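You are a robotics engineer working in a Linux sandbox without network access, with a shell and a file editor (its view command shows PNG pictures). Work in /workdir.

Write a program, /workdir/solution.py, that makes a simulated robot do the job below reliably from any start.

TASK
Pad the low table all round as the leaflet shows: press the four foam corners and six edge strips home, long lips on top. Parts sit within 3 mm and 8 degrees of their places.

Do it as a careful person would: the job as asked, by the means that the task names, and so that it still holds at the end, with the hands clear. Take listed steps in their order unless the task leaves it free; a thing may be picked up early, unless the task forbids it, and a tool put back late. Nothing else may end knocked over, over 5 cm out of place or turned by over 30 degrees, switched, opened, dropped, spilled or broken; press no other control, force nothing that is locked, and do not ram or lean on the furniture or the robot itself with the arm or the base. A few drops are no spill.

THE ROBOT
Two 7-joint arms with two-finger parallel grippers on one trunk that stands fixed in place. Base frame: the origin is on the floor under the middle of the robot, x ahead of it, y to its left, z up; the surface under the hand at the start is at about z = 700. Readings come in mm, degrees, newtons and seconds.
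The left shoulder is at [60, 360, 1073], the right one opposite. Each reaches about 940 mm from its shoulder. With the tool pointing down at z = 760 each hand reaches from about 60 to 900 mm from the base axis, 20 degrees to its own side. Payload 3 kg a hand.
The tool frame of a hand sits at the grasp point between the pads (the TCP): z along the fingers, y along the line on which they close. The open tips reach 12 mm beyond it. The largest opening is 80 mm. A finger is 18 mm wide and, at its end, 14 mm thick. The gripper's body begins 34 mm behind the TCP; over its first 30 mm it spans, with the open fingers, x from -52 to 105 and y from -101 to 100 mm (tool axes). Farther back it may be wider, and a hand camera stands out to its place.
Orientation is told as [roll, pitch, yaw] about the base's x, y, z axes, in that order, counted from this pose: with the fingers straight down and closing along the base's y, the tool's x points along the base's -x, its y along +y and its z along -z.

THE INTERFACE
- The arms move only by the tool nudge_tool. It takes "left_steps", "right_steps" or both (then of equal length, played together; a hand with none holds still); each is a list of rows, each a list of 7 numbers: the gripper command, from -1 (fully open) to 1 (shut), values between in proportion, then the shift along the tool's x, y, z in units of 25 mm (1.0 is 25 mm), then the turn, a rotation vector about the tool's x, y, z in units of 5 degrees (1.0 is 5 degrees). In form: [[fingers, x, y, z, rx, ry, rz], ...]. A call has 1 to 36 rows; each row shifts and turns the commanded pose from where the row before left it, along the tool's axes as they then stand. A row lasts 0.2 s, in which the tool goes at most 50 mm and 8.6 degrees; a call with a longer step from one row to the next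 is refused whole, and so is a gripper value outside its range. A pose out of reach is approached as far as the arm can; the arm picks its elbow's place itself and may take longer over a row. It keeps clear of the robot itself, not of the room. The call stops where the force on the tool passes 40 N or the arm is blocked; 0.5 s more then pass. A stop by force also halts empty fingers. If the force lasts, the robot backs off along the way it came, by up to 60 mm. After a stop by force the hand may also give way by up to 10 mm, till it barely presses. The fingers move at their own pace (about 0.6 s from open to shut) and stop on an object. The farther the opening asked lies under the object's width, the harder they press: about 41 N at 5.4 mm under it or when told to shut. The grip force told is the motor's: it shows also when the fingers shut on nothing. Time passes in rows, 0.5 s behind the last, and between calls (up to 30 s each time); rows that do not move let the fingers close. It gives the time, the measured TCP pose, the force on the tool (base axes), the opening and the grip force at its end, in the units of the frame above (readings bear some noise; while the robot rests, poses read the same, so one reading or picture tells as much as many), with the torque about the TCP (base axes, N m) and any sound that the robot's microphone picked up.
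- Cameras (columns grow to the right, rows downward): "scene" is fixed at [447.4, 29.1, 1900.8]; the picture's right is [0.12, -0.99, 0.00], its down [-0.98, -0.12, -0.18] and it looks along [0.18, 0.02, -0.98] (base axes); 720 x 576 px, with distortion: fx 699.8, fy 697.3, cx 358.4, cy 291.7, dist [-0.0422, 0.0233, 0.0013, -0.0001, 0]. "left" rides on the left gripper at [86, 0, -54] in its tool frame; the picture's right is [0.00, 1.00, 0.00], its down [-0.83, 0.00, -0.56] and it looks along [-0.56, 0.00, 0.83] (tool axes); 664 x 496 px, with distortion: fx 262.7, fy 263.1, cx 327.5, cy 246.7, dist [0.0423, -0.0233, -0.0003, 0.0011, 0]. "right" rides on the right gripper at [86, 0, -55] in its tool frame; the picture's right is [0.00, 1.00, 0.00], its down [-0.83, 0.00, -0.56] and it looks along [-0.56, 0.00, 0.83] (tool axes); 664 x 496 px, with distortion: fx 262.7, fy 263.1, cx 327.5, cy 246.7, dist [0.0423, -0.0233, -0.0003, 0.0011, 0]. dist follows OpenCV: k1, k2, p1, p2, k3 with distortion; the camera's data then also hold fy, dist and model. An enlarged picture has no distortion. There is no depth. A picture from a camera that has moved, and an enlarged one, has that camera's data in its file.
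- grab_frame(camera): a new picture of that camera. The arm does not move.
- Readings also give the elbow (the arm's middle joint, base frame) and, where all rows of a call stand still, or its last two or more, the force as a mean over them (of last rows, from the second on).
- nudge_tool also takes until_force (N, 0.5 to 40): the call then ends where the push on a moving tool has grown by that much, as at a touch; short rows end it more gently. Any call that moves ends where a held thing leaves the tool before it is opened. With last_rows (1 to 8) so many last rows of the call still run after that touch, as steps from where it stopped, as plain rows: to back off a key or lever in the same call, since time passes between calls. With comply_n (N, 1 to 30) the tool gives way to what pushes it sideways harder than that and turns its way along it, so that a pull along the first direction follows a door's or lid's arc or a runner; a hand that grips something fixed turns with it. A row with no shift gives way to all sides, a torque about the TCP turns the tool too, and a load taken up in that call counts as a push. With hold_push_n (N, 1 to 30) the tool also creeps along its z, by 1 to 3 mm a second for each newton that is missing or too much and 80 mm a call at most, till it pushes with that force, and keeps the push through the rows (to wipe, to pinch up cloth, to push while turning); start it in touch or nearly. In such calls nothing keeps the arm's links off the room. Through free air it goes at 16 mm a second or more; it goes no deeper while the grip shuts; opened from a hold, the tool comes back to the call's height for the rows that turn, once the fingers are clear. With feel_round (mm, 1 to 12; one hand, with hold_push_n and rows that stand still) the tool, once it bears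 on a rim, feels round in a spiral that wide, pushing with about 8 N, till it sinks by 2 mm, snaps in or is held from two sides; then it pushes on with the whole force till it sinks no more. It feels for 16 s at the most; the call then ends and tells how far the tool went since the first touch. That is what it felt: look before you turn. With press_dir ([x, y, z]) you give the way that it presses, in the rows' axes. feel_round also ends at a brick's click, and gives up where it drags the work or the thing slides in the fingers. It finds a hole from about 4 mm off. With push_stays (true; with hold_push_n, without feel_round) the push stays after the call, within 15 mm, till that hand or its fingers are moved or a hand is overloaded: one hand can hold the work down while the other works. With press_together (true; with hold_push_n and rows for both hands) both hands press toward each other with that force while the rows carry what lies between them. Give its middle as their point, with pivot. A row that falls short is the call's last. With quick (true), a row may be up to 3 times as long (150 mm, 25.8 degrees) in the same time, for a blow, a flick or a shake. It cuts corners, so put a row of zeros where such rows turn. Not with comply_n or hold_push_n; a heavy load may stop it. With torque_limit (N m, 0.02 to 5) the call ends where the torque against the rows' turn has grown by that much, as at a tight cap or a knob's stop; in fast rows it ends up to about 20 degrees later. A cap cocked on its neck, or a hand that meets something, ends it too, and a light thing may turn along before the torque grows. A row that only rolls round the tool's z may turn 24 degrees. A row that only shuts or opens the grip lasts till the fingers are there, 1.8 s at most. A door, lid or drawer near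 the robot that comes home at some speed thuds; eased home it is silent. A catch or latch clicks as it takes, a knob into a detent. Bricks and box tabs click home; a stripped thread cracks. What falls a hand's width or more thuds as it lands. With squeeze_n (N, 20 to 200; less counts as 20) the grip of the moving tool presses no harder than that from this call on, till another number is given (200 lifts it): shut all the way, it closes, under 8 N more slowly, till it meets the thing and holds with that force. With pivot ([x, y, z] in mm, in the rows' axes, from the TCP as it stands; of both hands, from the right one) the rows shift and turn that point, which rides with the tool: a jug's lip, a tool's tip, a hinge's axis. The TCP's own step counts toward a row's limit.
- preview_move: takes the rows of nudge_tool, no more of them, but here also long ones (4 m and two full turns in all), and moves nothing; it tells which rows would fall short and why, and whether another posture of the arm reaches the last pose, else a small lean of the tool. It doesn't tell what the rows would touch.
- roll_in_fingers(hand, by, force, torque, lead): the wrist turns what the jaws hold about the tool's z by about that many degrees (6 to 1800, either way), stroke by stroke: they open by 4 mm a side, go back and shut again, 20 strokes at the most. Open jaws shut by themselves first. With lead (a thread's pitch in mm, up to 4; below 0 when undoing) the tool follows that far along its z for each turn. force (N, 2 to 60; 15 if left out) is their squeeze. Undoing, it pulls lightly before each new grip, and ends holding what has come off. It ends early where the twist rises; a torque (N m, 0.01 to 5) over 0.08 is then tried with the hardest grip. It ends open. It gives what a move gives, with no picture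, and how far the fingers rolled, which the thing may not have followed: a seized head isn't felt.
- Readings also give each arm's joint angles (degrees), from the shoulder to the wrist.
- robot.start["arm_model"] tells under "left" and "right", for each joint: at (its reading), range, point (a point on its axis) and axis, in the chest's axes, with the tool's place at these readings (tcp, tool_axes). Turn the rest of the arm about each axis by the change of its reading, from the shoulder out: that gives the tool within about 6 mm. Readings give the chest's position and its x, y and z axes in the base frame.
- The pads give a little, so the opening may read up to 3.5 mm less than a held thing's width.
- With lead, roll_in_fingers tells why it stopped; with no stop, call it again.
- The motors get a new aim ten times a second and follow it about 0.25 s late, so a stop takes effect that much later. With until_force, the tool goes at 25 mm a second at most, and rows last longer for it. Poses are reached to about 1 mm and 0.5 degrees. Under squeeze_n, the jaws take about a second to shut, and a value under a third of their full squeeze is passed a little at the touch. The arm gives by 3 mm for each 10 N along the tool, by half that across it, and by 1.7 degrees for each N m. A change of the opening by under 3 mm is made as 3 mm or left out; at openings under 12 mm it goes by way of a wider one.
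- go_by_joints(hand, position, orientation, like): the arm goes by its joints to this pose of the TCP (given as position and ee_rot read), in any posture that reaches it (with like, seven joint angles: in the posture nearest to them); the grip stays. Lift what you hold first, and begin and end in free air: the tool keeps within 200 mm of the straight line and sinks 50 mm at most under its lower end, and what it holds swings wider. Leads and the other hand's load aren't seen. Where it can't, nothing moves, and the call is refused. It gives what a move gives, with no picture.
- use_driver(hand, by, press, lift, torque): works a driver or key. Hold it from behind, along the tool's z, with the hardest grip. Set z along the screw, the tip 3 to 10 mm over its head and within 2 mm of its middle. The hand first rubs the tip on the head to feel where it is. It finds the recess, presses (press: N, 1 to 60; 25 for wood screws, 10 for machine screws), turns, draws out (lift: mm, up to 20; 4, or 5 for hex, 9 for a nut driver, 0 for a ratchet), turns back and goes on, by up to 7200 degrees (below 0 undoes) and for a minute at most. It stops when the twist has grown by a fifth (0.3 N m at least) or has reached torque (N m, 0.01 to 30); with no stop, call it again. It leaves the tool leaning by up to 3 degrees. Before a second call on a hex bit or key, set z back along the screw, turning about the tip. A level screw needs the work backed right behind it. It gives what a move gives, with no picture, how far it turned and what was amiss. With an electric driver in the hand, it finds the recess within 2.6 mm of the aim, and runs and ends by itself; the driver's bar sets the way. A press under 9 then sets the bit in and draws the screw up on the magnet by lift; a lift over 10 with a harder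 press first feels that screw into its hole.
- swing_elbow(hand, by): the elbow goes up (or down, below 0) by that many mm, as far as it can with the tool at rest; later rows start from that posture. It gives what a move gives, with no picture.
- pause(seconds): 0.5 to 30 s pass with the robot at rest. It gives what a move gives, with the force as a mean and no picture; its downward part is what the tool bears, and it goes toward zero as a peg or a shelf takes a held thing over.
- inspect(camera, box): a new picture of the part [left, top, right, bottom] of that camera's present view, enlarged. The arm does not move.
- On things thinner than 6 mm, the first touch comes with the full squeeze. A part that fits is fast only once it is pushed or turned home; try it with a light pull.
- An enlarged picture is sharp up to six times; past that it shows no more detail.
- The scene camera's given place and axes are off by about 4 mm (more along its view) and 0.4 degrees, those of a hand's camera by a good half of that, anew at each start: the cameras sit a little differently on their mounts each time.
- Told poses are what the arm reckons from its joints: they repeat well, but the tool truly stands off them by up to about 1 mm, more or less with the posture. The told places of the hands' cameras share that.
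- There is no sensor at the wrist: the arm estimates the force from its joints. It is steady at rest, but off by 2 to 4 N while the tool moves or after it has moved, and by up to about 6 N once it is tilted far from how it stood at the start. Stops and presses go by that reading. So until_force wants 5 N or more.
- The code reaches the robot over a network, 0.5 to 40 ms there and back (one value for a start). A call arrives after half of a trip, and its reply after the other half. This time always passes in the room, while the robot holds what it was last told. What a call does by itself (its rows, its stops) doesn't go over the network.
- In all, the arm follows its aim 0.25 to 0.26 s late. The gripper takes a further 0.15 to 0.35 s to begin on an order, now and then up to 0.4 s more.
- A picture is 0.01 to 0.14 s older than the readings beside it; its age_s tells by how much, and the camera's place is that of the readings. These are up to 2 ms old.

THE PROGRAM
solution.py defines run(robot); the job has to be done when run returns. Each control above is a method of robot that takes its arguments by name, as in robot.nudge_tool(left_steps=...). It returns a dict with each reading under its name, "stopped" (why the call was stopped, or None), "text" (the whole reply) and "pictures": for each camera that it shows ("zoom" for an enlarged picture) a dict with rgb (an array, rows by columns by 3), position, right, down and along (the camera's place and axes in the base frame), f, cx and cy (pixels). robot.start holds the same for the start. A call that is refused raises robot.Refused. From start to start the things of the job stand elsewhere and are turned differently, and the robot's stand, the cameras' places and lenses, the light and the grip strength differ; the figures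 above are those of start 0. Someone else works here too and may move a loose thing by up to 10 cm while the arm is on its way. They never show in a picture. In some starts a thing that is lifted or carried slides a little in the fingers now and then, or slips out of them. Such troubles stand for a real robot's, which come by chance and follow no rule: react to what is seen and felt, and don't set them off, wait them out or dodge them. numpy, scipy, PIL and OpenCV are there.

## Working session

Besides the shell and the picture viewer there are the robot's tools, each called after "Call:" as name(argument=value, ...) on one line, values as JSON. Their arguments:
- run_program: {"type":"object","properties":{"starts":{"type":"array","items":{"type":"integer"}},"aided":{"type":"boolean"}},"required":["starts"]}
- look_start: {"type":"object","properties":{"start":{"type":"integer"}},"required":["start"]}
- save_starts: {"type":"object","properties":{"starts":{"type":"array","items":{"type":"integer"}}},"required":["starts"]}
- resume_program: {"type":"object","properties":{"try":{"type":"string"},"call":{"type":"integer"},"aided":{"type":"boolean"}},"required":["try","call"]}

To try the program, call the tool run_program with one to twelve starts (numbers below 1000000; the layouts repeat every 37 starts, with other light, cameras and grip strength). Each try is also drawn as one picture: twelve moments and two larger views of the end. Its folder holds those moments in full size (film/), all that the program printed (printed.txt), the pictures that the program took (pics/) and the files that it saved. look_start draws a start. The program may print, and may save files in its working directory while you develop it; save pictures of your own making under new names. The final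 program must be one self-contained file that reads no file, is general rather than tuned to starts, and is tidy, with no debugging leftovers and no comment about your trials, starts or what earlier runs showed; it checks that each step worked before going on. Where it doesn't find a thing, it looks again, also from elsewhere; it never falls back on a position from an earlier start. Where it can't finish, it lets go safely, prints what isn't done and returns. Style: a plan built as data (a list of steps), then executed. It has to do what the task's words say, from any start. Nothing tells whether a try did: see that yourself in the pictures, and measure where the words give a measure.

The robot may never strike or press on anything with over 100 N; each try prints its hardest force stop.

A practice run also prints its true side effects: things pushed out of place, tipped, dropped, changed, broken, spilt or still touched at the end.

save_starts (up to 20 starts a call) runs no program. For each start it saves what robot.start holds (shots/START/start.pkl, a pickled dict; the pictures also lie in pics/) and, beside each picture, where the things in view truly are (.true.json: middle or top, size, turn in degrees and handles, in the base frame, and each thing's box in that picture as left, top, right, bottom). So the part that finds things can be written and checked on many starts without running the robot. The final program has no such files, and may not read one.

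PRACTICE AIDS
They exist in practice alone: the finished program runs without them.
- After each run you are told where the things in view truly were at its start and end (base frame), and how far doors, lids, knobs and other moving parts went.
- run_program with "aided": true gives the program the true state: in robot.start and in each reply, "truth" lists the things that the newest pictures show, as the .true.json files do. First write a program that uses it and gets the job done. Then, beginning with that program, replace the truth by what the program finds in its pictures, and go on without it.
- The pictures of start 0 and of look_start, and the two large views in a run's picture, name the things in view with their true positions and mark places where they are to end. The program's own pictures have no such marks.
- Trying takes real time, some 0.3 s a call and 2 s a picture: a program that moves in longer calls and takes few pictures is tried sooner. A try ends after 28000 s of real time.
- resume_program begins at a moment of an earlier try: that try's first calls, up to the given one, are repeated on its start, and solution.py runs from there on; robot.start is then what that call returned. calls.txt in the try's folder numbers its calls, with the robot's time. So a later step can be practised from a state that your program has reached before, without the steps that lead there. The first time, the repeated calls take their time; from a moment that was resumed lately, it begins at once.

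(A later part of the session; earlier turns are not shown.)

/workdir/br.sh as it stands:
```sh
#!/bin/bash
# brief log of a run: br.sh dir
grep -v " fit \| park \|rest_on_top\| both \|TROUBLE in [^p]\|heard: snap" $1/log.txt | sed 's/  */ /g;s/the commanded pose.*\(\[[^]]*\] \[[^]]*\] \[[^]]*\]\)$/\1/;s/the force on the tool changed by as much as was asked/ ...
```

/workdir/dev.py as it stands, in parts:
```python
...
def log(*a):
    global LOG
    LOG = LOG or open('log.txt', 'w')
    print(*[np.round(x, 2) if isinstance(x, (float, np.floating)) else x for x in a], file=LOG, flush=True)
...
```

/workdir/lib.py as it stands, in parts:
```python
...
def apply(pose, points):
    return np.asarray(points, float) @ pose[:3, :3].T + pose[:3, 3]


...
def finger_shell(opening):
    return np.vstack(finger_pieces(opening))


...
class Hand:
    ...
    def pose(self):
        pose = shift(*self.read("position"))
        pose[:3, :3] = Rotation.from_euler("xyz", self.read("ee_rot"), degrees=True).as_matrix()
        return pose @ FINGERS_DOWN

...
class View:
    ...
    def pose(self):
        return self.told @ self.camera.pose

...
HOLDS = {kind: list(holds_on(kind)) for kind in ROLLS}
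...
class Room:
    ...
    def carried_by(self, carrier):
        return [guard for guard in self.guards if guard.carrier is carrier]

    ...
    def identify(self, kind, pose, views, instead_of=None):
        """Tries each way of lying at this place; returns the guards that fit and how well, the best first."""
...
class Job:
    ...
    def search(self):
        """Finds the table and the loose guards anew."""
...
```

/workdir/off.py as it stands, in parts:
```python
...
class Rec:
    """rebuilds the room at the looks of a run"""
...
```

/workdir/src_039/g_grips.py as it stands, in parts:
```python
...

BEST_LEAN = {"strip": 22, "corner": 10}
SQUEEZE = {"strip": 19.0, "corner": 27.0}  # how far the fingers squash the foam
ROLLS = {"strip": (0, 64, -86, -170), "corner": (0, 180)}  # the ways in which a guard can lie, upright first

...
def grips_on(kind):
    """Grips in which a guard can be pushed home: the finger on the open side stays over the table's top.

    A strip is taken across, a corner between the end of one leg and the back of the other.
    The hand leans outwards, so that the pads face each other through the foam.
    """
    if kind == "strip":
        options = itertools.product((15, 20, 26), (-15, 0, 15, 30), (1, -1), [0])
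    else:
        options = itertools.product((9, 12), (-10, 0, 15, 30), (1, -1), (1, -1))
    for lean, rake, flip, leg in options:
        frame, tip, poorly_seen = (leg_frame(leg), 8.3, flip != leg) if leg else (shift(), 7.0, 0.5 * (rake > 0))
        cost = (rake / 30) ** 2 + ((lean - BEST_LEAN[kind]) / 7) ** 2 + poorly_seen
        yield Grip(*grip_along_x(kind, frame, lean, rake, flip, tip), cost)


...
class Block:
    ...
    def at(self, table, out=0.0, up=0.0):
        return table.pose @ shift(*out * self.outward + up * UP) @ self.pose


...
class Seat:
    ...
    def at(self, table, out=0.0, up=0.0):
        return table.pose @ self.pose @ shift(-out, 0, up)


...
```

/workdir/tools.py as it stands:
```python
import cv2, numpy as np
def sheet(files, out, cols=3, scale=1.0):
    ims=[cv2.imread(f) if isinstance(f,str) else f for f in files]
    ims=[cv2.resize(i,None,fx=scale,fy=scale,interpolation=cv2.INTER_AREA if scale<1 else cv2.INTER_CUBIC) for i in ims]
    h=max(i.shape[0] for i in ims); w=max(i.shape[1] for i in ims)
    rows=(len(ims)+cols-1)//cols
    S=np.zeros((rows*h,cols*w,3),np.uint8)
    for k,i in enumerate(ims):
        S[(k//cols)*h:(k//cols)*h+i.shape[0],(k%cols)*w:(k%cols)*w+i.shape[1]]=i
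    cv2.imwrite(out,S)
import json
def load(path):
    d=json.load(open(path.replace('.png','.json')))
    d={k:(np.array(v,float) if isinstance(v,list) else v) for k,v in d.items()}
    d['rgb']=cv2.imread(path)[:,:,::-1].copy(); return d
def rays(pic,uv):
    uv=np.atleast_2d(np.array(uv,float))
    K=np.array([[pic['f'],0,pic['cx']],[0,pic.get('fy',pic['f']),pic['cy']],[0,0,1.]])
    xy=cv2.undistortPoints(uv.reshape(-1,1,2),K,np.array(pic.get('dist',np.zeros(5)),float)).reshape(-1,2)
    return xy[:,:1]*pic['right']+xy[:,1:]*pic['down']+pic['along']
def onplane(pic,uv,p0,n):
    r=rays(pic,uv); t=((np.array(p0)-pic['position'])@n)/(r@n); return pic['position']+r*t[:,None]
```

View /workdir/pics/a.png

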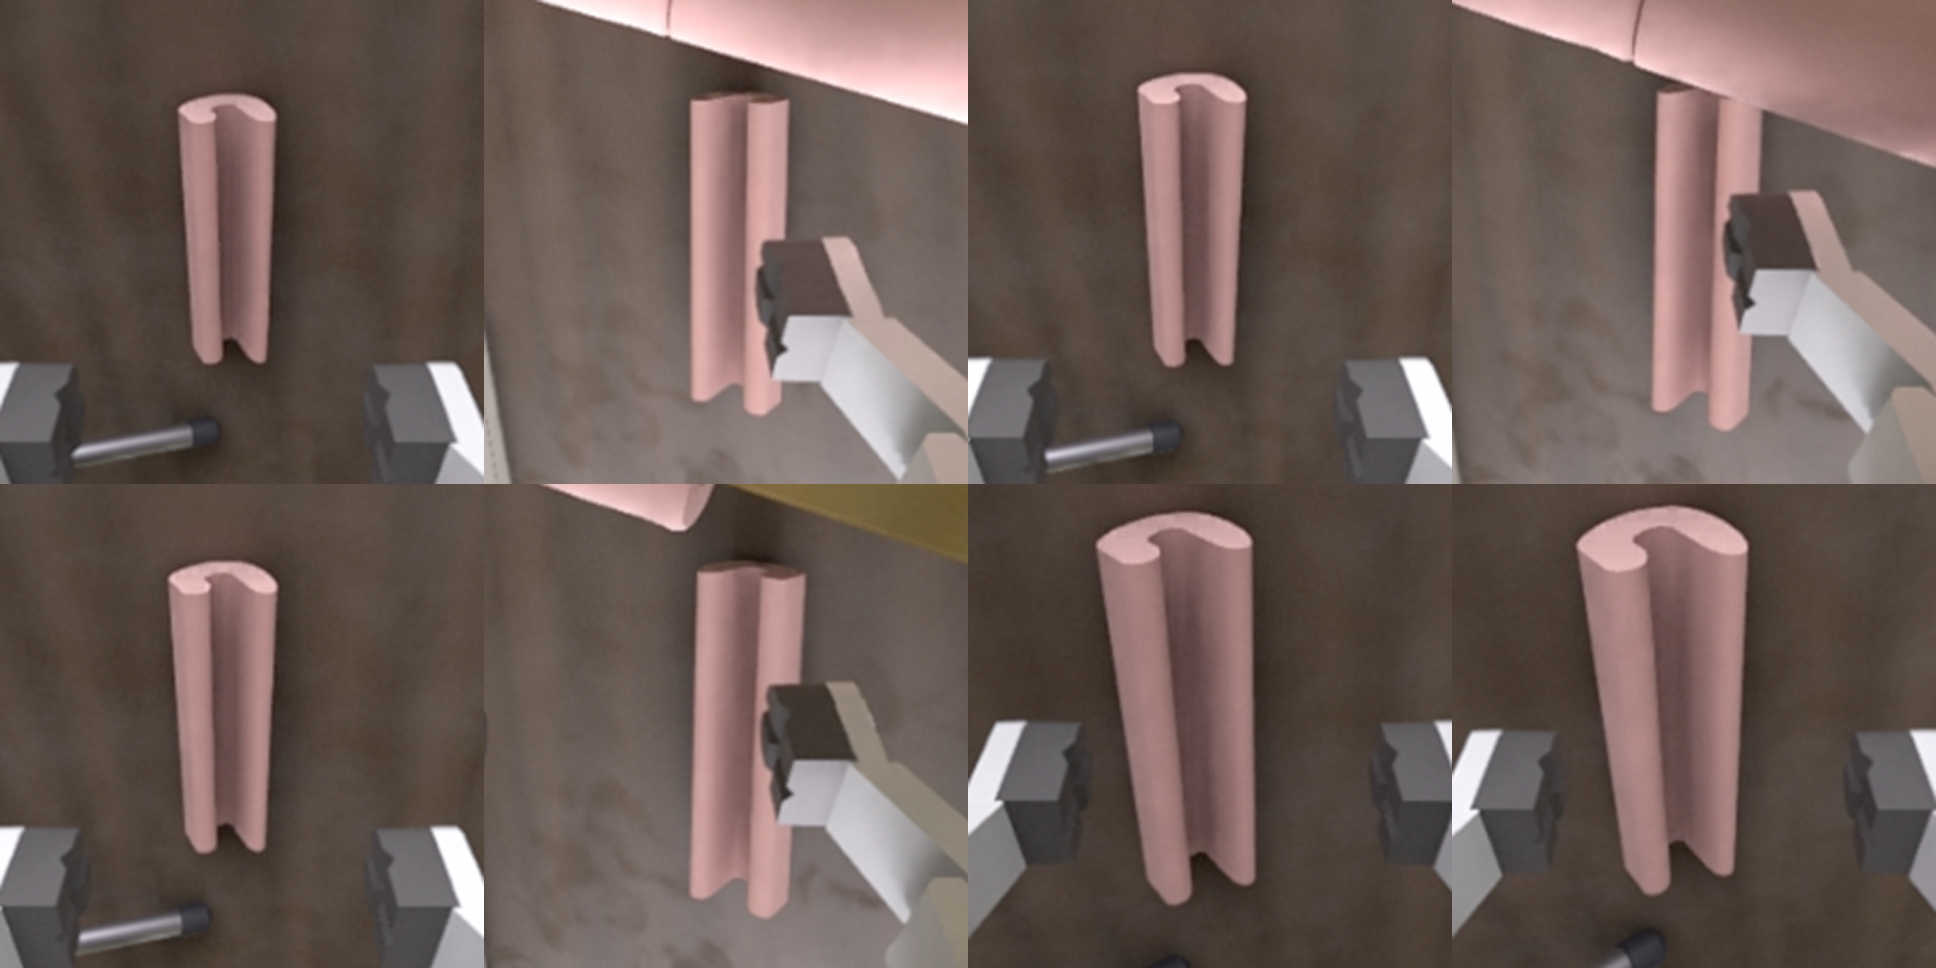

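```bash
cd /workdir; sed -i 's/"strip": (0, 64, -86, -170)/"strip": (0, 64, -86, -118, -170)/; s/itertools.product((15, 20, 26), (-15/itertools.product((15, 20), (-15/; s/BEST_LEAN = {"strip": 22/BEST_LEAN = {"strip": 21/' src/g_grips.py; ./mk.sh; cat > t41.py <<'E'
from off import *
import sys,re
np.set_printoptions(precision=1,suppress=True,linewidth=200)
for d in sys.argv[1:]:
    R=None; last=None
    for l in open(f'runs/{d}/log.txt'):
        m=re.search(r'#(\d+) choose \w+ \[(.*?)\]',l)
        if m: n0=int(m.group(1)); p0=np.array(m.group(2).split(),float)
        m=re.search(r'#(\d+) examine .* tilt [\d.]+/(\d+)',l)
        if m and abs(int(m.group(2))-90)>8:
            R=R or Rec('runs/'+d); ns=[n for n in R.R if n0<n<=int(m.group(1))]
            views=[R.at(n) for n in ns]; room=R.room
            g=min(room.carried_by(None),key=lambda g:np.linalg.norm(g.pose[:3,3]-p0))
            T=min([t for t in R.R[ns[-1]]['reading']['truth'] if 'foam' in t['name']],key=lambda t:np.linalg.norm(t['centre']-p0))
            if last is not None and np.linalg.norm(last-np.array(T['centre']))<1 and cnt>=2: continue
            cnt=cnt+1 if last is not None and np.linalg.norm(last-np.array(T['centre']))<1 else 1; last=np.array(T['centre'])
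            out=[d[9:],ns,T['tilt']]
            for vs in ([[views[0]],[views[1]],views] if len(views)>1 else [views]):
                f=room.identify(g.kind,g.pose,vs,instead_of=g)
                out.append('|')
                if f: out+=[f'{np.degrees(np.arccos(f[0][1].pose[2,0])):.0f}',f'{f[0][0]:.2f}/{f[1][0] if len(f)>1 else 0:.2f}',f'e{np.linalg.norm(f[0][1].pose[:3,3]-T["centre"]):.0f}']
            print(*out,flush=True)
E
timeout 550 python3 t41.py 039_start24 039_start31 039_start26 039_start27 035_start16 035_start32 035_start15 035_start4
```

```text
24 [724, 726] 152 | 28 0.95/0.82 e3 | 29 0.93/0.79 e3 | 28 0.85/0.76 e3
24 [729, 731] 152 | 28 0.95/0.83 e3 | 28 0.95/0.82 e5 | 93 0.66/0.00 e21
24 [757, 759] 152 | 28 0.92/0.81 e3 | 29 0.93/0.77 e5 | 80 0.64/0.00 e22
24 [763, 765] 176 | 3 0.74/0.69 e5 | 3 0.77/0.76 e3 |
24 [768, 770] 176 | 3 0.82/0.82 e3 | 3 0.74/0.70 e5 |
24 [822, 824] 151 | 29 0.94/0.76 e15 | |
24 [827, 829] 151 | 79 0.92/0.92 e11 | 27 0.93/0.88 e8 |
24 [888, 890] 25 | 155 0.97/0.90 e1 | 154 0.99/0.92 e2 |
24 [895] 25 | 154 1.00/0.88 e2
24 [1011, 1013] 152 | 27 0.99/0.85 e6 | 82 0.83/0.79 e21 | 26 0.76/0.72 e10
24 [1039, 1041] 152 | 28 0.99/0.86 e3 | 28 0.92/0.77 e4 | 83 0.71/0.00 e27
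24 [1073, 1075] 152 | 28 1.00/0.86 e3 | 28 0.84/0.82 e4 | 29 0.72/0.70 e4
24 [1078, 1080] 152 | 27 1.00/0.85 e3 | 28 0.94/0.82 e3 | 29 0.87/0.80 e3
24 [1104, 1106] 152 | 28 1.00/0.86 e3 | 28 0.89/0.78 e5 |
24 [1109, 1111] 152 | 27 0.99/0.86 e3 | 27 0.78/0.75 e3 | 28 0.79/0.72 e7
31 [644, 646] 26 | 154 0.92/0.83 e2 | 154 0.98/0.85 e1 | 154 0.91/0.84 e1
31 [735] 26 | 154 0.99/0.88 e1
26 [780, 782] 175 | 4 0.95/0.91 e4 | 5 0.90/0.88 e4 |
26 [834] 26 | 154 1.00/0.89 e2
26 [837] 26 | 154 1.00/0.88 e2
27 [410] 78 | 96 0.84/0.67 e2
27 [413, 415] 78 | 94 0.65/0.00 e4 | |
16 [391, 393] 174 | 3 0.91/0.88 e4 | 5 0.95/0.87 e3 | 13 0.93/0.92 e4
```

```bash
cd /workdir; awk '/pad the other corner of the second/,0' runs/039_start27/log.txt | sed 's/  */ /g' | cut -c1-190 | grep -v "park\|by joints\|fit strip None" | head -50
```

```text
#377 t=519 pad the other corner of the second long side
 #378 choose left [615.1 500.7 726.6] grip 10 
 #381 examine True err [-1.6 0.3 -1. ] dyaw -0.3 tilt 0.6/90 0.83 0.0 0.1 0.59
 #383 fit corner None ok 0.76 145 moved [ 0.3 -0.2 1.4 0.6 -0. 0.2] err [-1.3 0.1 0.4] dyaw -0.1 tilt 0.9/90 
 #396 stopped in row 11 (left hand): the held thing left the tool; the commanded pose is now the measured one ['heard: thud'] [1.2, -1.8, -1.2] [0.7, 1.4, 0.3]
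 TROUBLE in take_places stopped in row 11 (left hand): the held thing left the tool; the commanded pose is now the measured one
 TROUBLE in pad stopped in row 11 (left hand): the held thing left the tool; the commanded pose is now the measured one
#399 t=554 recover
#403 t=558 search
 #407 fit table None ok 0.84 456 moved [ 0.2 -1.3 1.3 0.5 0.7 0.3] err [-0.2 -0.6 1.7] dyaw 0.4 tilt 2.9/3 
#407 t=566 pad the other corner of the second long side
 #407 choose left [528.1 424.5 724.7] grip 105 RELAY
 #410 examine False err [ 1.9 -1.1 -0.6] dyaw 0.1 tilt 7.3/78 0.0 0.84 0.67 0.03
 #410 choose left [529.2 423.9 727.3] grip 0 
 #415 examine True err [ 0.1 -3.3 -1.8] dyaw -4.6 tilt 6.8/78 0.51 0.05 0.0 0.47
 #418 fit corner None ok 0.52 97 moved [-0.4 0.2 0.2 -2.8 2.6 2.1] err [-0.4 -3. -1.7] dyaw -2.2 tilt 10.7/78 
 #428 stopped in row 3 (left hand): the held thing left the tool; the commanded pose is now the measured one [] [-0.3, -1.6, -1.2] [0.2, 0.8, -1.0]
 TROUBLE in pad stopped in row 3 (left hand): the held thing left the tool; the commanded pose is now the measured one
#431 t=610 recover
#435 t=615 search
 #439 fit table None ok 0.86 467 moved [ 0.2 -0.1 0. 0. -0. -0. ] err [ 0. -0.7 1.7] dyaw 0.4 tilt 2.9/3 
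#439 t=622 pad the other corner of the second long side
 #439 choose left [497.6 328.5 725.4] grip 104 RELAY
 #442 examine True err [-2.8 -1.3 2.7] dyaw 1.2 tilt 178.6/90 0.12 0.73 0.94 0.16
 #444 fit corner None ok 0.84 150 moved [-0.2 -0.1 -2.2 1.1 0.4 0.5] err [-3. -1.4 0.5] dyaw 0.7 tilt 178.8/90 
 #445 stopped in row 8 (left hand): the force on the tool changed by as much as was asked; the commanded pose now li [] [-1.6, -0.1, 1.9] [-0.5, 0.0, 2.7]
 TROUBLE in pad the fingers do not get round the corner
#446 t=636 recover
#446 t=636 search
 #450 fit table None ok 0.88 469 moved [-0.1 0.2 0.2 0.2 0. 0. ] err [-0.1 -0.3 1.9] dyaw 0.4 tilt 2.9/3 
 #450 fit corner None ok 0.88 28 moved [ 3. 2.1 -0.8 -0. 0. 0.4] err [ 0. 0.8 -0.3] dyaw 0.3 tilt 178.9/90 
#450 t=642 pad the other corner of the second long side
 #450 choose left [497.4 328.5 717.3] grip 104 RELAY
 #453 examine True err [-2.5 -1.1 2.7] dyaw 0.9 tilt 179.1/90 0.05 0.74 0.87 0.12
 #455 fit corner None ok 0.86 160 moved [-0.6 -0.2 -1.6 0.9 0.4 0. ] err [-3.1 -1.2 1.1] dyaw 0.9 tilt 179.1/90 
 #456 stopped in row 7 (left hand): the force on the tool changed by as much as was asked; the commanded pose now li [] [1.1, -1.5, 1.1] [-0.3, 1.2, 1.5]
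 TROUBLE in pad the fingers do not get round the corner
#457 t=656 recover
#457 t=656 search
 #461 fit table None ok 0.82 455 moved [ 0.1 -0.1 0.1 0. -0. -0. ] err [ 0. -0.3 2.1] dyaw 0.4 tilt 2.9/3 
 #461 fit corner None ok 0.77 27 moved [ 2.9 2.1 -0.6 0. 0. 0.9] err [-0.2 0.9 0.4] dyaw -0.0 tilt 179.1/90 
#461 t=662 pad the other corner of the second long side
 #461 choose left [497.5 328.8 716.5] grip 104 RELAY
 #464 examine True err [-2.6 -1.3 3.1] dyaw 0.9 tilt 177.8/90 0.02 0.69 0.88 0.12
 #466 fit corner None ok 0.85 153 moved [-0.4 0. -2.1 1.3 1.1 0. ] err [-3. -1.2 1. ] dyaw 0.9 tilt 179.0/90 
 #467 stopped in row 7 (left hand): the force on the tool changed by as much as was asked; the commanded pose now li [] [0.4, -0.1, 1.4] [1.0, 2.1, 0.0]
 TROUBLE in pad the fingers do not get round the corner
#468 t=676 withdraw
```

```bash
cd /workdir; python3 - <<'E'
from off import *
R=Rec('runs/039_start27'); ims=[]
for n in (410,418,442,444):
    v=R.at(n); ims.append(cv2.resize(np.uint8(255*(np.clip(v.rgb[:,:,::-1],0,255)/255)**0.7),None,fx=1.2,fy=1.2))
cv2.imwrite('pics/a.png',np.vstack([np.hstack(ims[:2]),np.hstack(ims[2:])]))
E
python3 - <<'E'
import sys; sys.path.insert(0,'/workdir')
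from lib import *
g=HOLDS['corner'][72]; print(g.pose.round(2),g.width,g.opening, apply(g.pose,finger_shell(g.opening))[:,2].max())
E
```

```text
[[-0.71 -0.71  0.   -0.22]
 [ 0.71 -0.71  0.    9.19]
 [ 0.    0.    1.    0.2 ]
 [ 0.    0.    0.    1.  ]] 66.00000000000001 80.0 12.199999999999998
```

View /workdir/pics/a.png

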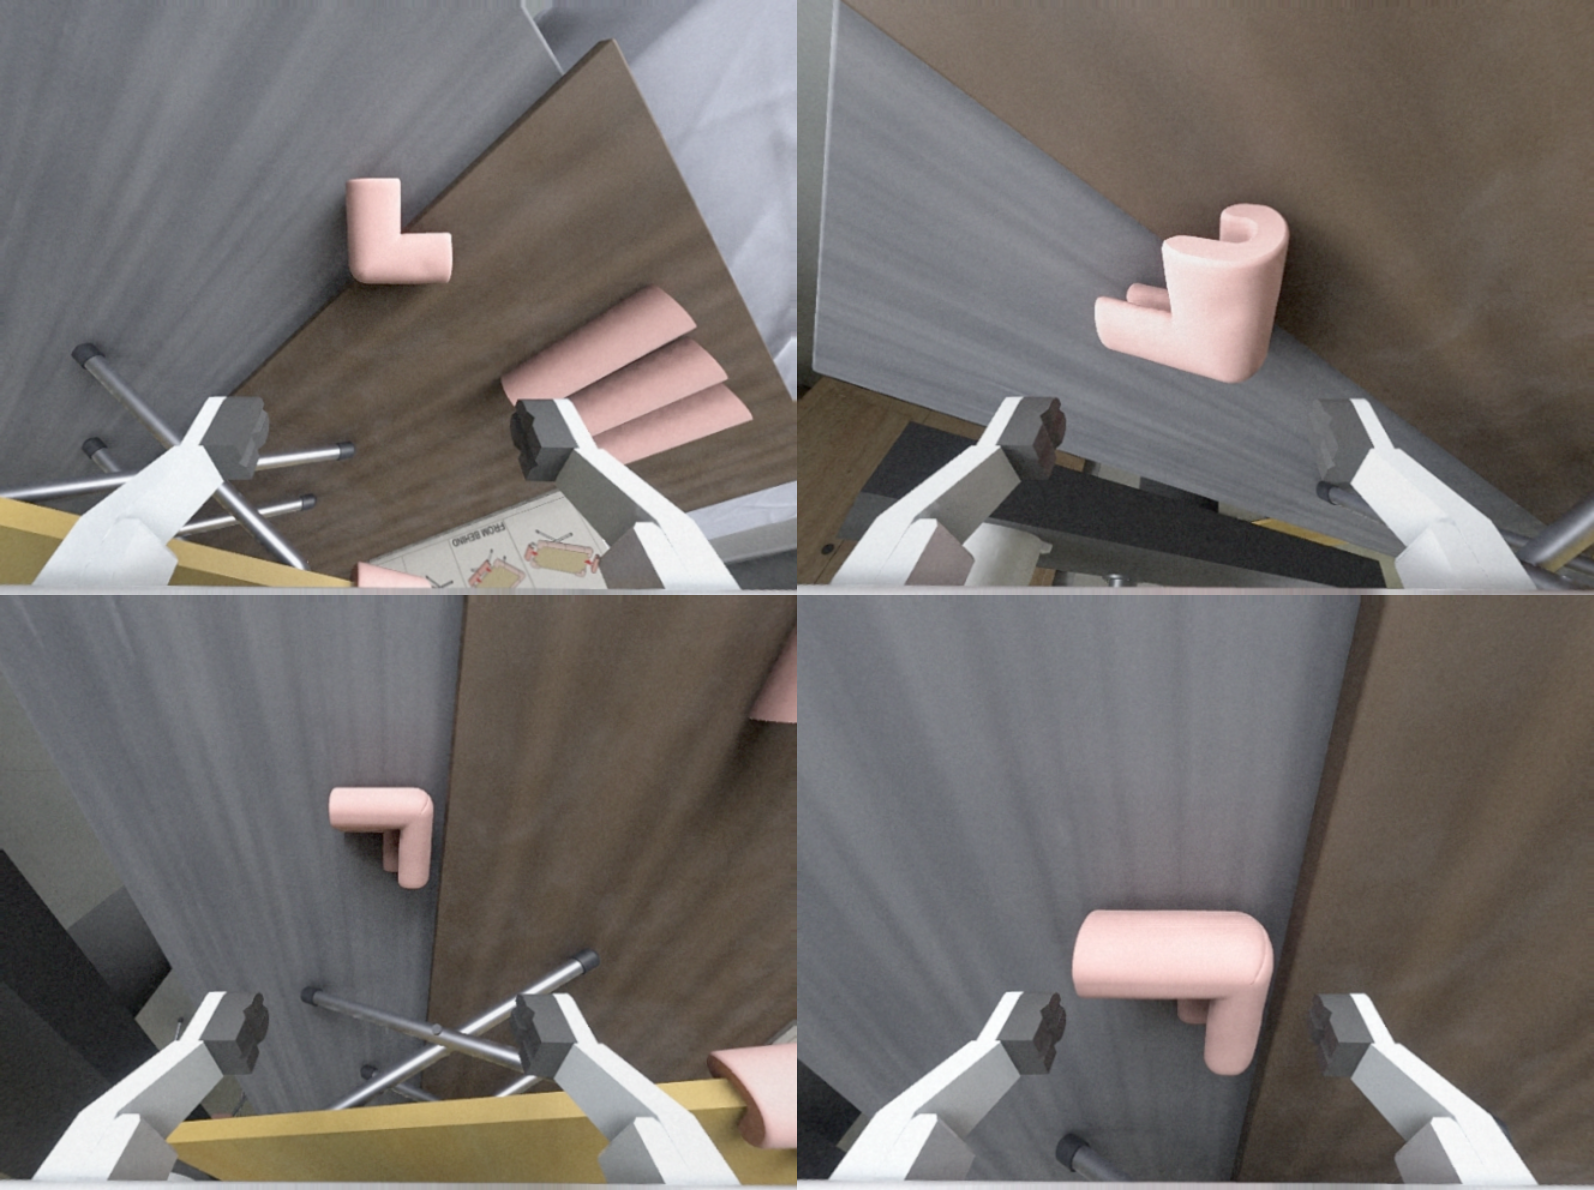

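```bash
cd /workdir; awk '/^#627 /,/^#703 /' runs/039_start24/log.txt | sed 's/  */ /g' | cut -c1-170 | tail -18; echo; awk '/put_table_back/,0' runs/039_start25/log.txt | sed 's/  */ /g' | grep -v "fit strip\|fit corner" | cut -c1-170; python3 - <<'E'
import json,glob,numpy as np
for s in (0,4,12,20,24,27):
    T={}
    for f in glob.glob(f'shots/{s}/pics/*.true.json'):
        for t in json.load(open(f))['things']: T[(t['name'],tuple(t['centre']))]=t
    T=list(T.values()); c=np.array([t['centre'] for t in T if 'foam' in t['name']])
    print(s,c.min(0),c.max(0),[(t['centre'],t['size'],t['yaw']) for t in T if 'board' in t['name'] or 'leaflet' in t['name']])
E
```

```text
 #663 fit strip left ok 0.84 104 moved [-0.2 -0.2 -0.1 0. 1.4 0. ] err [1. 0.5 0.1] dyaw -0.3 tilt 3.9/94 open 22.4 15.3N gap 7.0
 #663 fit table None ok 0.70 82 moved [ 1. -0.5 -0.7 -0.3 -0.1 0.1] err [3.2 0.7 1.4] dyaw 0.2 tilt 3.2/3 
 #669 fit strip left ok 0.92 118 moved [-0.6 -1.1 -0.2 -1.2 -7.7 -0.1] err [-0.1 0.3 2. ] dyaw -0.1 tilt 7.9/98 open 33.9 22.2N gap 5.2
 #669 fit table None ok 0.70 99 moved [ 0.2 -0.3 -0.1 -0.2 -0. -0. ] err [3.4 0.2 1.3] dyaw 0.2 tilt 3.3/3 
 #675 fit strip left ok 0.90 114 moved [ 0. 0.5 -0.3 3.1 0.6 1.4] err [-0.4 0.3 1.7] dyaw -0.2 tilt 6.8/91 open 33.6 20.9N gap 5.2
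 #675 fit table None ok 0.63 101 moved [-0. -0.2 0. -0.2 -0. 0. ] err [3.4 0.8 1.3] dyaw 0.2 tilt 3.3/3 
 #676 stopped in row 5 (left hand): the force on the tool changed by as much as was asked; the commanded pose now li [] [0.3, 3.8, 6.5] [-1.2, -2.4, 0.4]
 #682 rest_on_top dz 7.16 [-3.2 -4.9 0.4]
 #683 stopped in row 8 (left hand): the force on the tool changed by as much as was asked; the commanded pose now li [] [1.7, 0.0, -2.0] [1.1, -2.7, -0.7]
 #692 push_home False past -11.49 F -8.92 [-2.7 8.8 13.1] hold [ 0.4 -2.1 0.5] curve -18:-10 -15:-10 -12:-10 -12:-4 -12:-4 -11:-1 -11:-1
 #692 push_on aside 0.0
#697 t=881 press one strip of the second long side left
 #703 fit table None ok 0.52 295 moved [-1.9 -4.8 0.2 -0.1 0.3 -0.6] err [ 0.2 -2.1 1.6] dyaw 0.6 tilt 3.0/3 
 #703 take_places block 2 err [ 0.2 -2.1 1.6] dyaw 0.6 tilt 3.0/3
 #703 fit strip table FAIL 0.00 0 moved [0. 0. 0. 0. 0. 0.] err [ 9.6 17.3 114.9] dyaw -10.1 tilt 4.9/176 
 TROUBLE in press the strip has come off the edge
 TROUBLE in pad the strip has come off the edge
#703 t=888 recover

#722 t=905 put_table_back
#722 t=905 carry_table 
 #726 fit table None ok 0.75 470 moved [ 0.5 0.1 -0. -0.3 -0.2 0.1] err [0.8 0.5 1.5] dyaw -0.4 tilt 0.1/0 
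 #729 both [-5.1 10.2 1.1] [ 2.9 -5.3 0.9] err [ 0.2 -0.3 1.5] dyaw -0.4 tilt 0.1/0
 #730 both [-3.9 6.9 -7.8] [ 4. -6.7 -7.4] err [ -0. 1.1 -49.5] dyaw -0.4 tilt 0.1/0
 #731 both [-6.9 8. -5.3] [ 6.7 -6.7 -6.7] err [-19.4 -28.1 -49.5] dyaw -12.4 tilt 0.1/0
 #732 both [-0.7 1.2 0.6] [-0.8 0.5 0. ] err [32.3 25. 1.6] dyaw 13.3 tilt 0.4/0
 #733 both [-0.3 0.7 0.2] [-0.4 0. 0.1] err [32.3 25. 1.6] dyaw 13.3 tilt 0.4/0
 #734 both [-4.9 5.7 -7.1] [ 4.9 -4.7 -7.1] err [ 33.4 27.1 -112.5] dyaw 13.3 tilt 0.4/1
 #736 fit table None FAIL 0.01 10 moved [0. 0. 0. 0. 0. 0.] err [ 33.4 27.1 -112.5] dyaw 13.3 tilt 0.4/1 
 TROUBLE in carry_table the table is not where it was set down
 TROUBLE in put_table_back the table is not where it was set down
#736 t=934 recover
#736 t=934 search
 #737 stopped in row 6 (left hand): the force on the tool passed its limit at 46 N (the readings are from after the ['heard: thud'] [0.1, 0.5, -0.7] [-0.4, -0.2, -1.8]
 TROUBLE in search stopped in row 6 (left hand): the force on the tool passed its limit at 46 N (the readings are from after the stop); the commanded pose is now the mea
 TROUBLE in recover stopped in row 6 (left hand): the force on the tool passed its limit at 46 N (the readings are from after the stop); the commanded pose is now the mea
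#737 t=938 recover
#737 t=938 search
 #741 fit table None FAIL 0.07 47 moved [0. 0. 0. 0. 0. 0.] err [-13.9 44. 1.3] dyaw 22.3 tilt 0.4/0 
 #741 fit table None ok 0.88 574 moved [13.8 7.6 -0.2 0.5 0.1 1.2] err [-0.9 1.4 1.3] dyaw -0.2 tilt 0.5/0 
#741 t=946 put_table_back
#741 t=946 withdraw
#741 t=946 park left
#742 t=951 park right
0 [ 616. -304.  732.] [855. 449. 732.] []
4 [ 566. -354.  732.] [805. 399. 732.] []
12 [ 566. -254.  732.] [805. 499. 732.] []
20 [ 666. -354.  732.] [905. 399. 732.] []
24 [ 616. -404.  732.] [855. 349. 732.] []
27 [ 616. -254.  732.] [855. 499. 732.] []
```

```bash
cd /workdir; W=150 ./br.sh runs/039_start26 | grep -v "push_on\|take_places\|by joints" | sed -n '19,64p'
```

```text
 #130 choose right [451.9 156.9 863.2] grip 0 
 #134 examine True err [0.2 0.5 0.5] dyaw -0.4 tilt 3.5/90 0.98 0.01 0.04 0.57
 #175 stopped in row 10 (right hand): touch; [] [-1.4, 1.5, -1.1] [-2.5, 1.3, 0.6]
 #183 stopped in row 1 (left hand): the held thing left the tool; [] [-0.7, 1.0, -0.1] [-1.5, -1.5, -1.7]
 #188 push_home True past 3.38 F -4.39 [-3.9 -2.3 -0.6] hold [-0.4 1. 0.1] curve -11:-1 -11:4 -11:5 -9:5 -8:8 -7:10/0.0 -6:10/0.1 -4:3 -2:0 -1:1 1:2 2
#194 t=302 pad one strip first long side
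 #194 choose right [ 732.6 -254.4 731.4] grip 2 
 #197 examine True err [0.9 0.6 2.9] dyaw 0.0 tilt 0.4/90 0.97 0.82 0.83 0.86 0.79 0.8 0.84 0.76
 #255 push_home True past 0.68 F -2.89 [-0.7 -2.9 1.6] hold [-1.3 3.6 0.4] curve -10:3 -8:4 -6:4 -5:3 -4:5 -3:7 -2:6 -1:6 1:9/-0.0 1:3
#261 t=374 pad the other strip first long side
 #261 choose right [ 804.9 -254.7 730.9] grip 10 
 #264 examine True err [0.9 0.6 3.7] dyaw -0.0 tilt 0.2/90 0.97 0.81 0.8 0.82 0.8 0.8 0.85 0.85
 #326 push_home True past 1.72 F 0.7 [ 0.3 0.7 -0.7] hold [-1.8 1.6 1.2] curve -9:4 -8:3 -7:4 -6:4 -4:4 -3:5 -1:6 -1:6 0:7 2:6 2:-1
#332 t=447 pad one corner second long side
 #332 choose NONE
 TROUBLE in pad no corner can be brought there
#332 t=447 recover
#332 t=447 search
#340 t=465 pad one corner second long side
 #340 choose left [ 566.8 -206.3 733.7] grip 0 
 #343 examine True err [-0.9 0.8 0.4] dyaw -0.2 tilt 0.7/90 0.99 0.0 0.05 0.62
 #402 push_home True past 2.24 F -1.31 [0.5 1.2 2.4] hold [-3.6 -3.7 0.5] curve -11:3 -10:4 -8:4 -7:5 -5:4 -4:5 -3:6 -3:8 -1:7 0:7 1:9/-0.1 2:10/-0.1 
#408 t=546 pad the other corner second long side
 #408 choose right [ 565.7 -303.5 731.7] grip 7 RELAY
 #411 examine True err [ 0.3 -1.1 0.5] dyaw 0.5 tilt 0.6/90 0.94 0.0 0.05 0.59
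#424 t=570 set_down 
 #431 choose left [601. 164.2 875.2] grip 13 
 #435 examine True err [ 0.4 2.8 -0. ] dyaw 0.2 tilt 3.4/88 0.96 0.08 0.06 0.66
 #463 off_seat [-34.1 0.3 26.7] err [-0.2 -1.1 -1.1] dyaw 0.2 tilt 3.4/3
 #463 off_seat [-34.1 0.3 26.7] err [-0.2 -1.1 -1.1] dyaw 0.2 tilt 3.4/3
#463 t=638 draw_back the other corner second long side
 #466 off_seat [-33. 0.1 26.9] err [-0. -1.3 -1.3] dyaw 0.2 tilt 3.5/3
 #494 stopped in row 9 (left hand): touch; [] [-1.5, 0.1, -0.3] [-0.3, 1.1, 0.3]
 #513 push_home True past 6.87 F -3.25 [-3.2 1.1 -3.9] hold [ 2.8 -2.6 0.6] curve -16:-1 -16:2 -14:2 -12:1 -11:3 -10:4 -9:6 -7:6 -6:6 -5:8 -4:8 -3:9/-
#519 t=684 pad the strip of one short side
 #519 choose left [658.6 415.1 723.2] grip 10 
 #524 examine True err [-0.1 -1.4 1. ] dyaw 0.1 tilt 0.2/90 1.0 0.83 0.79 0.75 0.78 0.76 0.84 0.8
 #585 push_home True past 3.83 F -4.02 [3.8 1.3 4. ] hold [-4.1 -0.4 -0.2] curve -10:-1 -9:-1 -7:-1 -6:-1 -4:-1 -3:-1 -1:-1 -0:0 1:2 2:3 4:3 4:2 4:1
#591 t=780 pad the strip other short side
 #595 choose right [ 659.8 -255. 731.1] grip 10 
 #598 examine True err [-0.4 -0.4 0.3] dyaw -0.0 tilt 0.4/90 0.98 0.82 0.86 0.86 0.75 0.8 0.84 0.79
 #644 push_home True past 0.46 F -2.89 [-3. 0.6 1.7] hold [-1.2 -1.2 0.7] curve -10:3 -9:3 -7:3 -6:3 -5:3 -3:4 -2:4 -1:6 0:5 0:2
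#650 t=857 pad one strip second long side
 #650 choose left [732.2 414.9 727.7] grip 10 
 #655 examine True err [ 0.7 -1.4 2.8] dyaw 0.1 tilt 0.4/90 0.99 0.83 0.77 0.78 0.75 0.82 0.82 0.8
#670 t=895 set_down 
```

```bash
cd /workdir; wc -l src/*; cat mk.sh hook.py ed.py br.sh
```

```text
   78 src/a_geometry.py
  136 src/b_arms.py
  148 src/c_body.py
  114 src/d_things.py
  237 src/e_sight.py
   41 src/ee_search.py
   91 src/f_routes.py
  167 src/g_grips.py
  231 src/h_choices.py
   93 src/i_room.py
  623 src/j_job.py
 1959 total
#!/bin/bash
# usage: mk.sh [extra files]  -> lib.py from src, solution.py = lib + extras
cd /workdir; cat src/*.py > lib.py; cat lib.py "$@" > solution.py; python3 -c "import ast;ast.parse(open('solution.py').read())"


# ---- dev hooks
import pickle, traceback
np.set_printoptions(precision=1, suppress=True, linewidth=220)
LOG = open('log.txt', 'w'); REC = []; JOB = []
def log(*a): print(*[np.round(x, 2) if isinstance(x, (float, np.floating)) else x for x in a], file=LOG, flush=True)
def six(p):
    t = untwist(p); return np.r_[t[:3], np.degrees(t[3:])]
def nameof(c): return None if c is None else getattr(c, 'name', 'table')
def truth_of(b, thing):
    c = [t for t in b.reading.get('truth', []) if thing.kind in t['name'] and 'size' in t and ('foam' in t['name'] or thing.kind == 'table')]
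    if not c: return ''
    p = apply(thing.place, (0, 0, -67.2) if thing.kind == 'table' else (0, 0, 0))
    t = min(c, key=lambda t: np.linalg.norm(t['centre'] - p))
    yaw = heading(thing.place[:, 1 if thing.kind != 'table' else 0])
    return f"err {(p - t['centre']) @ thing.place[:3, :3]} dyaw {(yaw - t['yaw'] + 90) % 180 - 90:.1f} tilt {np.degrees(np.arccos(thing.place[2, 2])):.1f}/{t['tilt']}"
_call = Body.call
def call(self, control, **k):
    self.n = getattr(self, 'n', 0) + 1
    r = _call(self, control, **k)
    heard = [l for l in r['text'].splitlines() if l.startswith('heard')]
    if control == 'go_by_joints': log(f'    #{self.n} by joints', np.array(r[k['hand'] + '_joint angles']), r['time'])
    if r['stopped'] or heard: log(f'    #{self.n}', (r['stopped'] or '')[:110], heard, r['left_ft_force'], r['right_ft_force'])
    return r
Body.call = call
_look = Room.look
def look(self, hand):
    v = _look(self, hand); v.n = self.body.n
    REC.append(dict(n=v.n, hand=hand.name, reading={k: x for k, x in self.body.reading.items() if k not in ('pictures', 'text')},
                    things=[(t.kind, t.pose, nameof(t.carrier), t.grip and (t.grip.pose, t.grip.width)) for t in self.things],
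                    cams={h.name: (c.pose, c.cast) for h, c in self.cameras.items()}, asked={h.name: h.asked for h in self.body.hands}, home=JOB[0].home if JOB else None))
    return v
Room.look = look
_fit = fit; LAST = [None]; SHARES = []
def fit(*a, **k):
    LAST[0] = _fit(*a, **k); SHARES.append(LAST[0][0]); return LAST[0]
_refit = Room.refit
def refit(self, thing, views, *a, **k):
    p = thing.pose; ok = _refit(self, thing, views, *a, **k)
    log(f'  #{self.body.n} fit', thing.kind, nameof(thing.carrier), 'ok' if ok else 'FAIL', f'{LAST[0][0]:.2f} {LAST[0][1]}', 'moved', six(inverse(p) @ thing.pose), truth_of(self.body, thing),
        f'open {thing.carrier.opening:.1f} {thing.carrier.read("gripper_force"):.1f}N gap {finger_gap(thing):.1f}' if isinstance(thing.carrier, Hand) else '')
    return ok
Room.refit = refit
def trace(name, after=None):
    f = getattr(Job, name)
    def g(self, *a, **k):
        if not JOB: JOB.append(self)
        if not after: log(f'#{getattr(self.body, "n", 0)} t={self.body.reading["time"]:.0f}', name, *[getattr(x, 'name', '') for x in a])
        try: r = f(self, *a, **k)
        except Trouble as e: log('  TROUBLE in', name, str(e)[:150]); raise
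        if after: log(f'  #{self.body.n}', name, *after(self, r, *a))
        return r
    setattr(Job, name, g)
for n in ('survey', 'search', 'bring_within_reach', 'put_table_back', 'pad', 'recover', 'withdraw', 'park', 'set_down', 'press', 'take_off', 'draw_back', 'hand_over', 'move_table', 'carry_table'): trace(n)
trace('survey', lambda j, r: [six(c.pose) for c in j.room.cameras.values()] + [len(j.loose), j.table.pose[:3, 3], truth_of(j.body, j.table)])
trace('choose', lambda j, r, s: r and [r[0].name, r[1].pose[:3, 3], 'grip', (GRIPS[s.kind] + HOLDS[s.kind]).index(r[2]), 'RELAY' * int(r[3])] or ['NONE'])
trace('take_places', lambda j, r, w, p, s: ['block', s.blocks.index(r[0]), truth_of(j.body, j.table)])
trace('examine', lambda j, r, h, g, grip: [r[1], truth_of(j.body, g), *SHARES[-2 * len(ROLLS[g.kind]):]])
trace('both', lambda j, r, *a: [h.force for h in j.hands] + [truth_of(j.body, j.table)])
trace('push_home', lambda j, r, h, goal, way, free: [j.snapped, 'past', (h.pose - goal)[:3, 3] @ way, 'F', h.force @ way, h.force, 'hold', j.block[0].force, 'curve', *CURVE])
trace('off_seat', lambda j, r, g, s: [r, truth_of(j.body, j.table)])
trace('push_on', lambda j, r, g, s, v, a: ['aside', a])
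trace('rest_on_top', lambda j, r, h, goal: ['dz', (h.pose - goal)[:3, 3] @ j.table.pose[:3, 2], h.force - r])
CURVE = []; _push = Job.push_home
def push_home(self, hand, goal, way, free):
    CURVE.clear(); go = hand.go
    def g(*a, **k):
        r = go(*a, **k); CURVE.append(f'{(hand.pose - goal)[:3, 3] @ way:.0f}:{(free - hand.force) @ way:.0f}' + (f'/{hand.read("ft_torque")[2]:.1f}' if (free - hand.force) @ way > 9 else '')); return r
    hand.go = g
    try: return _push(self, hand, goal, way, free)
    finally: del hand.go
Job.push_home = push_home
_run = run
def run(robot):
    try: _run(robot)
    except Exception: log(traceback.format_exc()); raise
    finally: pickle.dump(REC, open('rec.pkl', 'wb'))
def sub(f,a,b,n=1):
    s=open(f).read(); assert a in s,(f,a); open(f,'w').write(s.replace(a,b,n))
def cut(f,a,b,new):
    s=open(f).read(); i=s.index(a); j=s.index(b,i) if b else len(s); open(f,'w').write(s[:i]+new+s[j:])
A,B,C,D,E,EE,F,G,H,I,J=['src/'+n+'.py' for n in 'a_geometry b_arms c_body d_things e_sight ee_search f_routes g_grips h_choices i_room j_job'.split()]
#!/bin/bash
# brief log of a run: br.sh dir
grep -v " fit \| park \|rest_on_top\| both \|TROUBLE in [^p]\|heard: snap" $1/log.txt | sed 's/  */ /g;s/the commanded pose.*\(\[[^]]*\] \[[^]]*\] \[[^]]*\]\)$/\1/;s/the force on the tool changed by as much as was asked/touch/;s/ of the / /' | cut -c1-${W:-230}
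```

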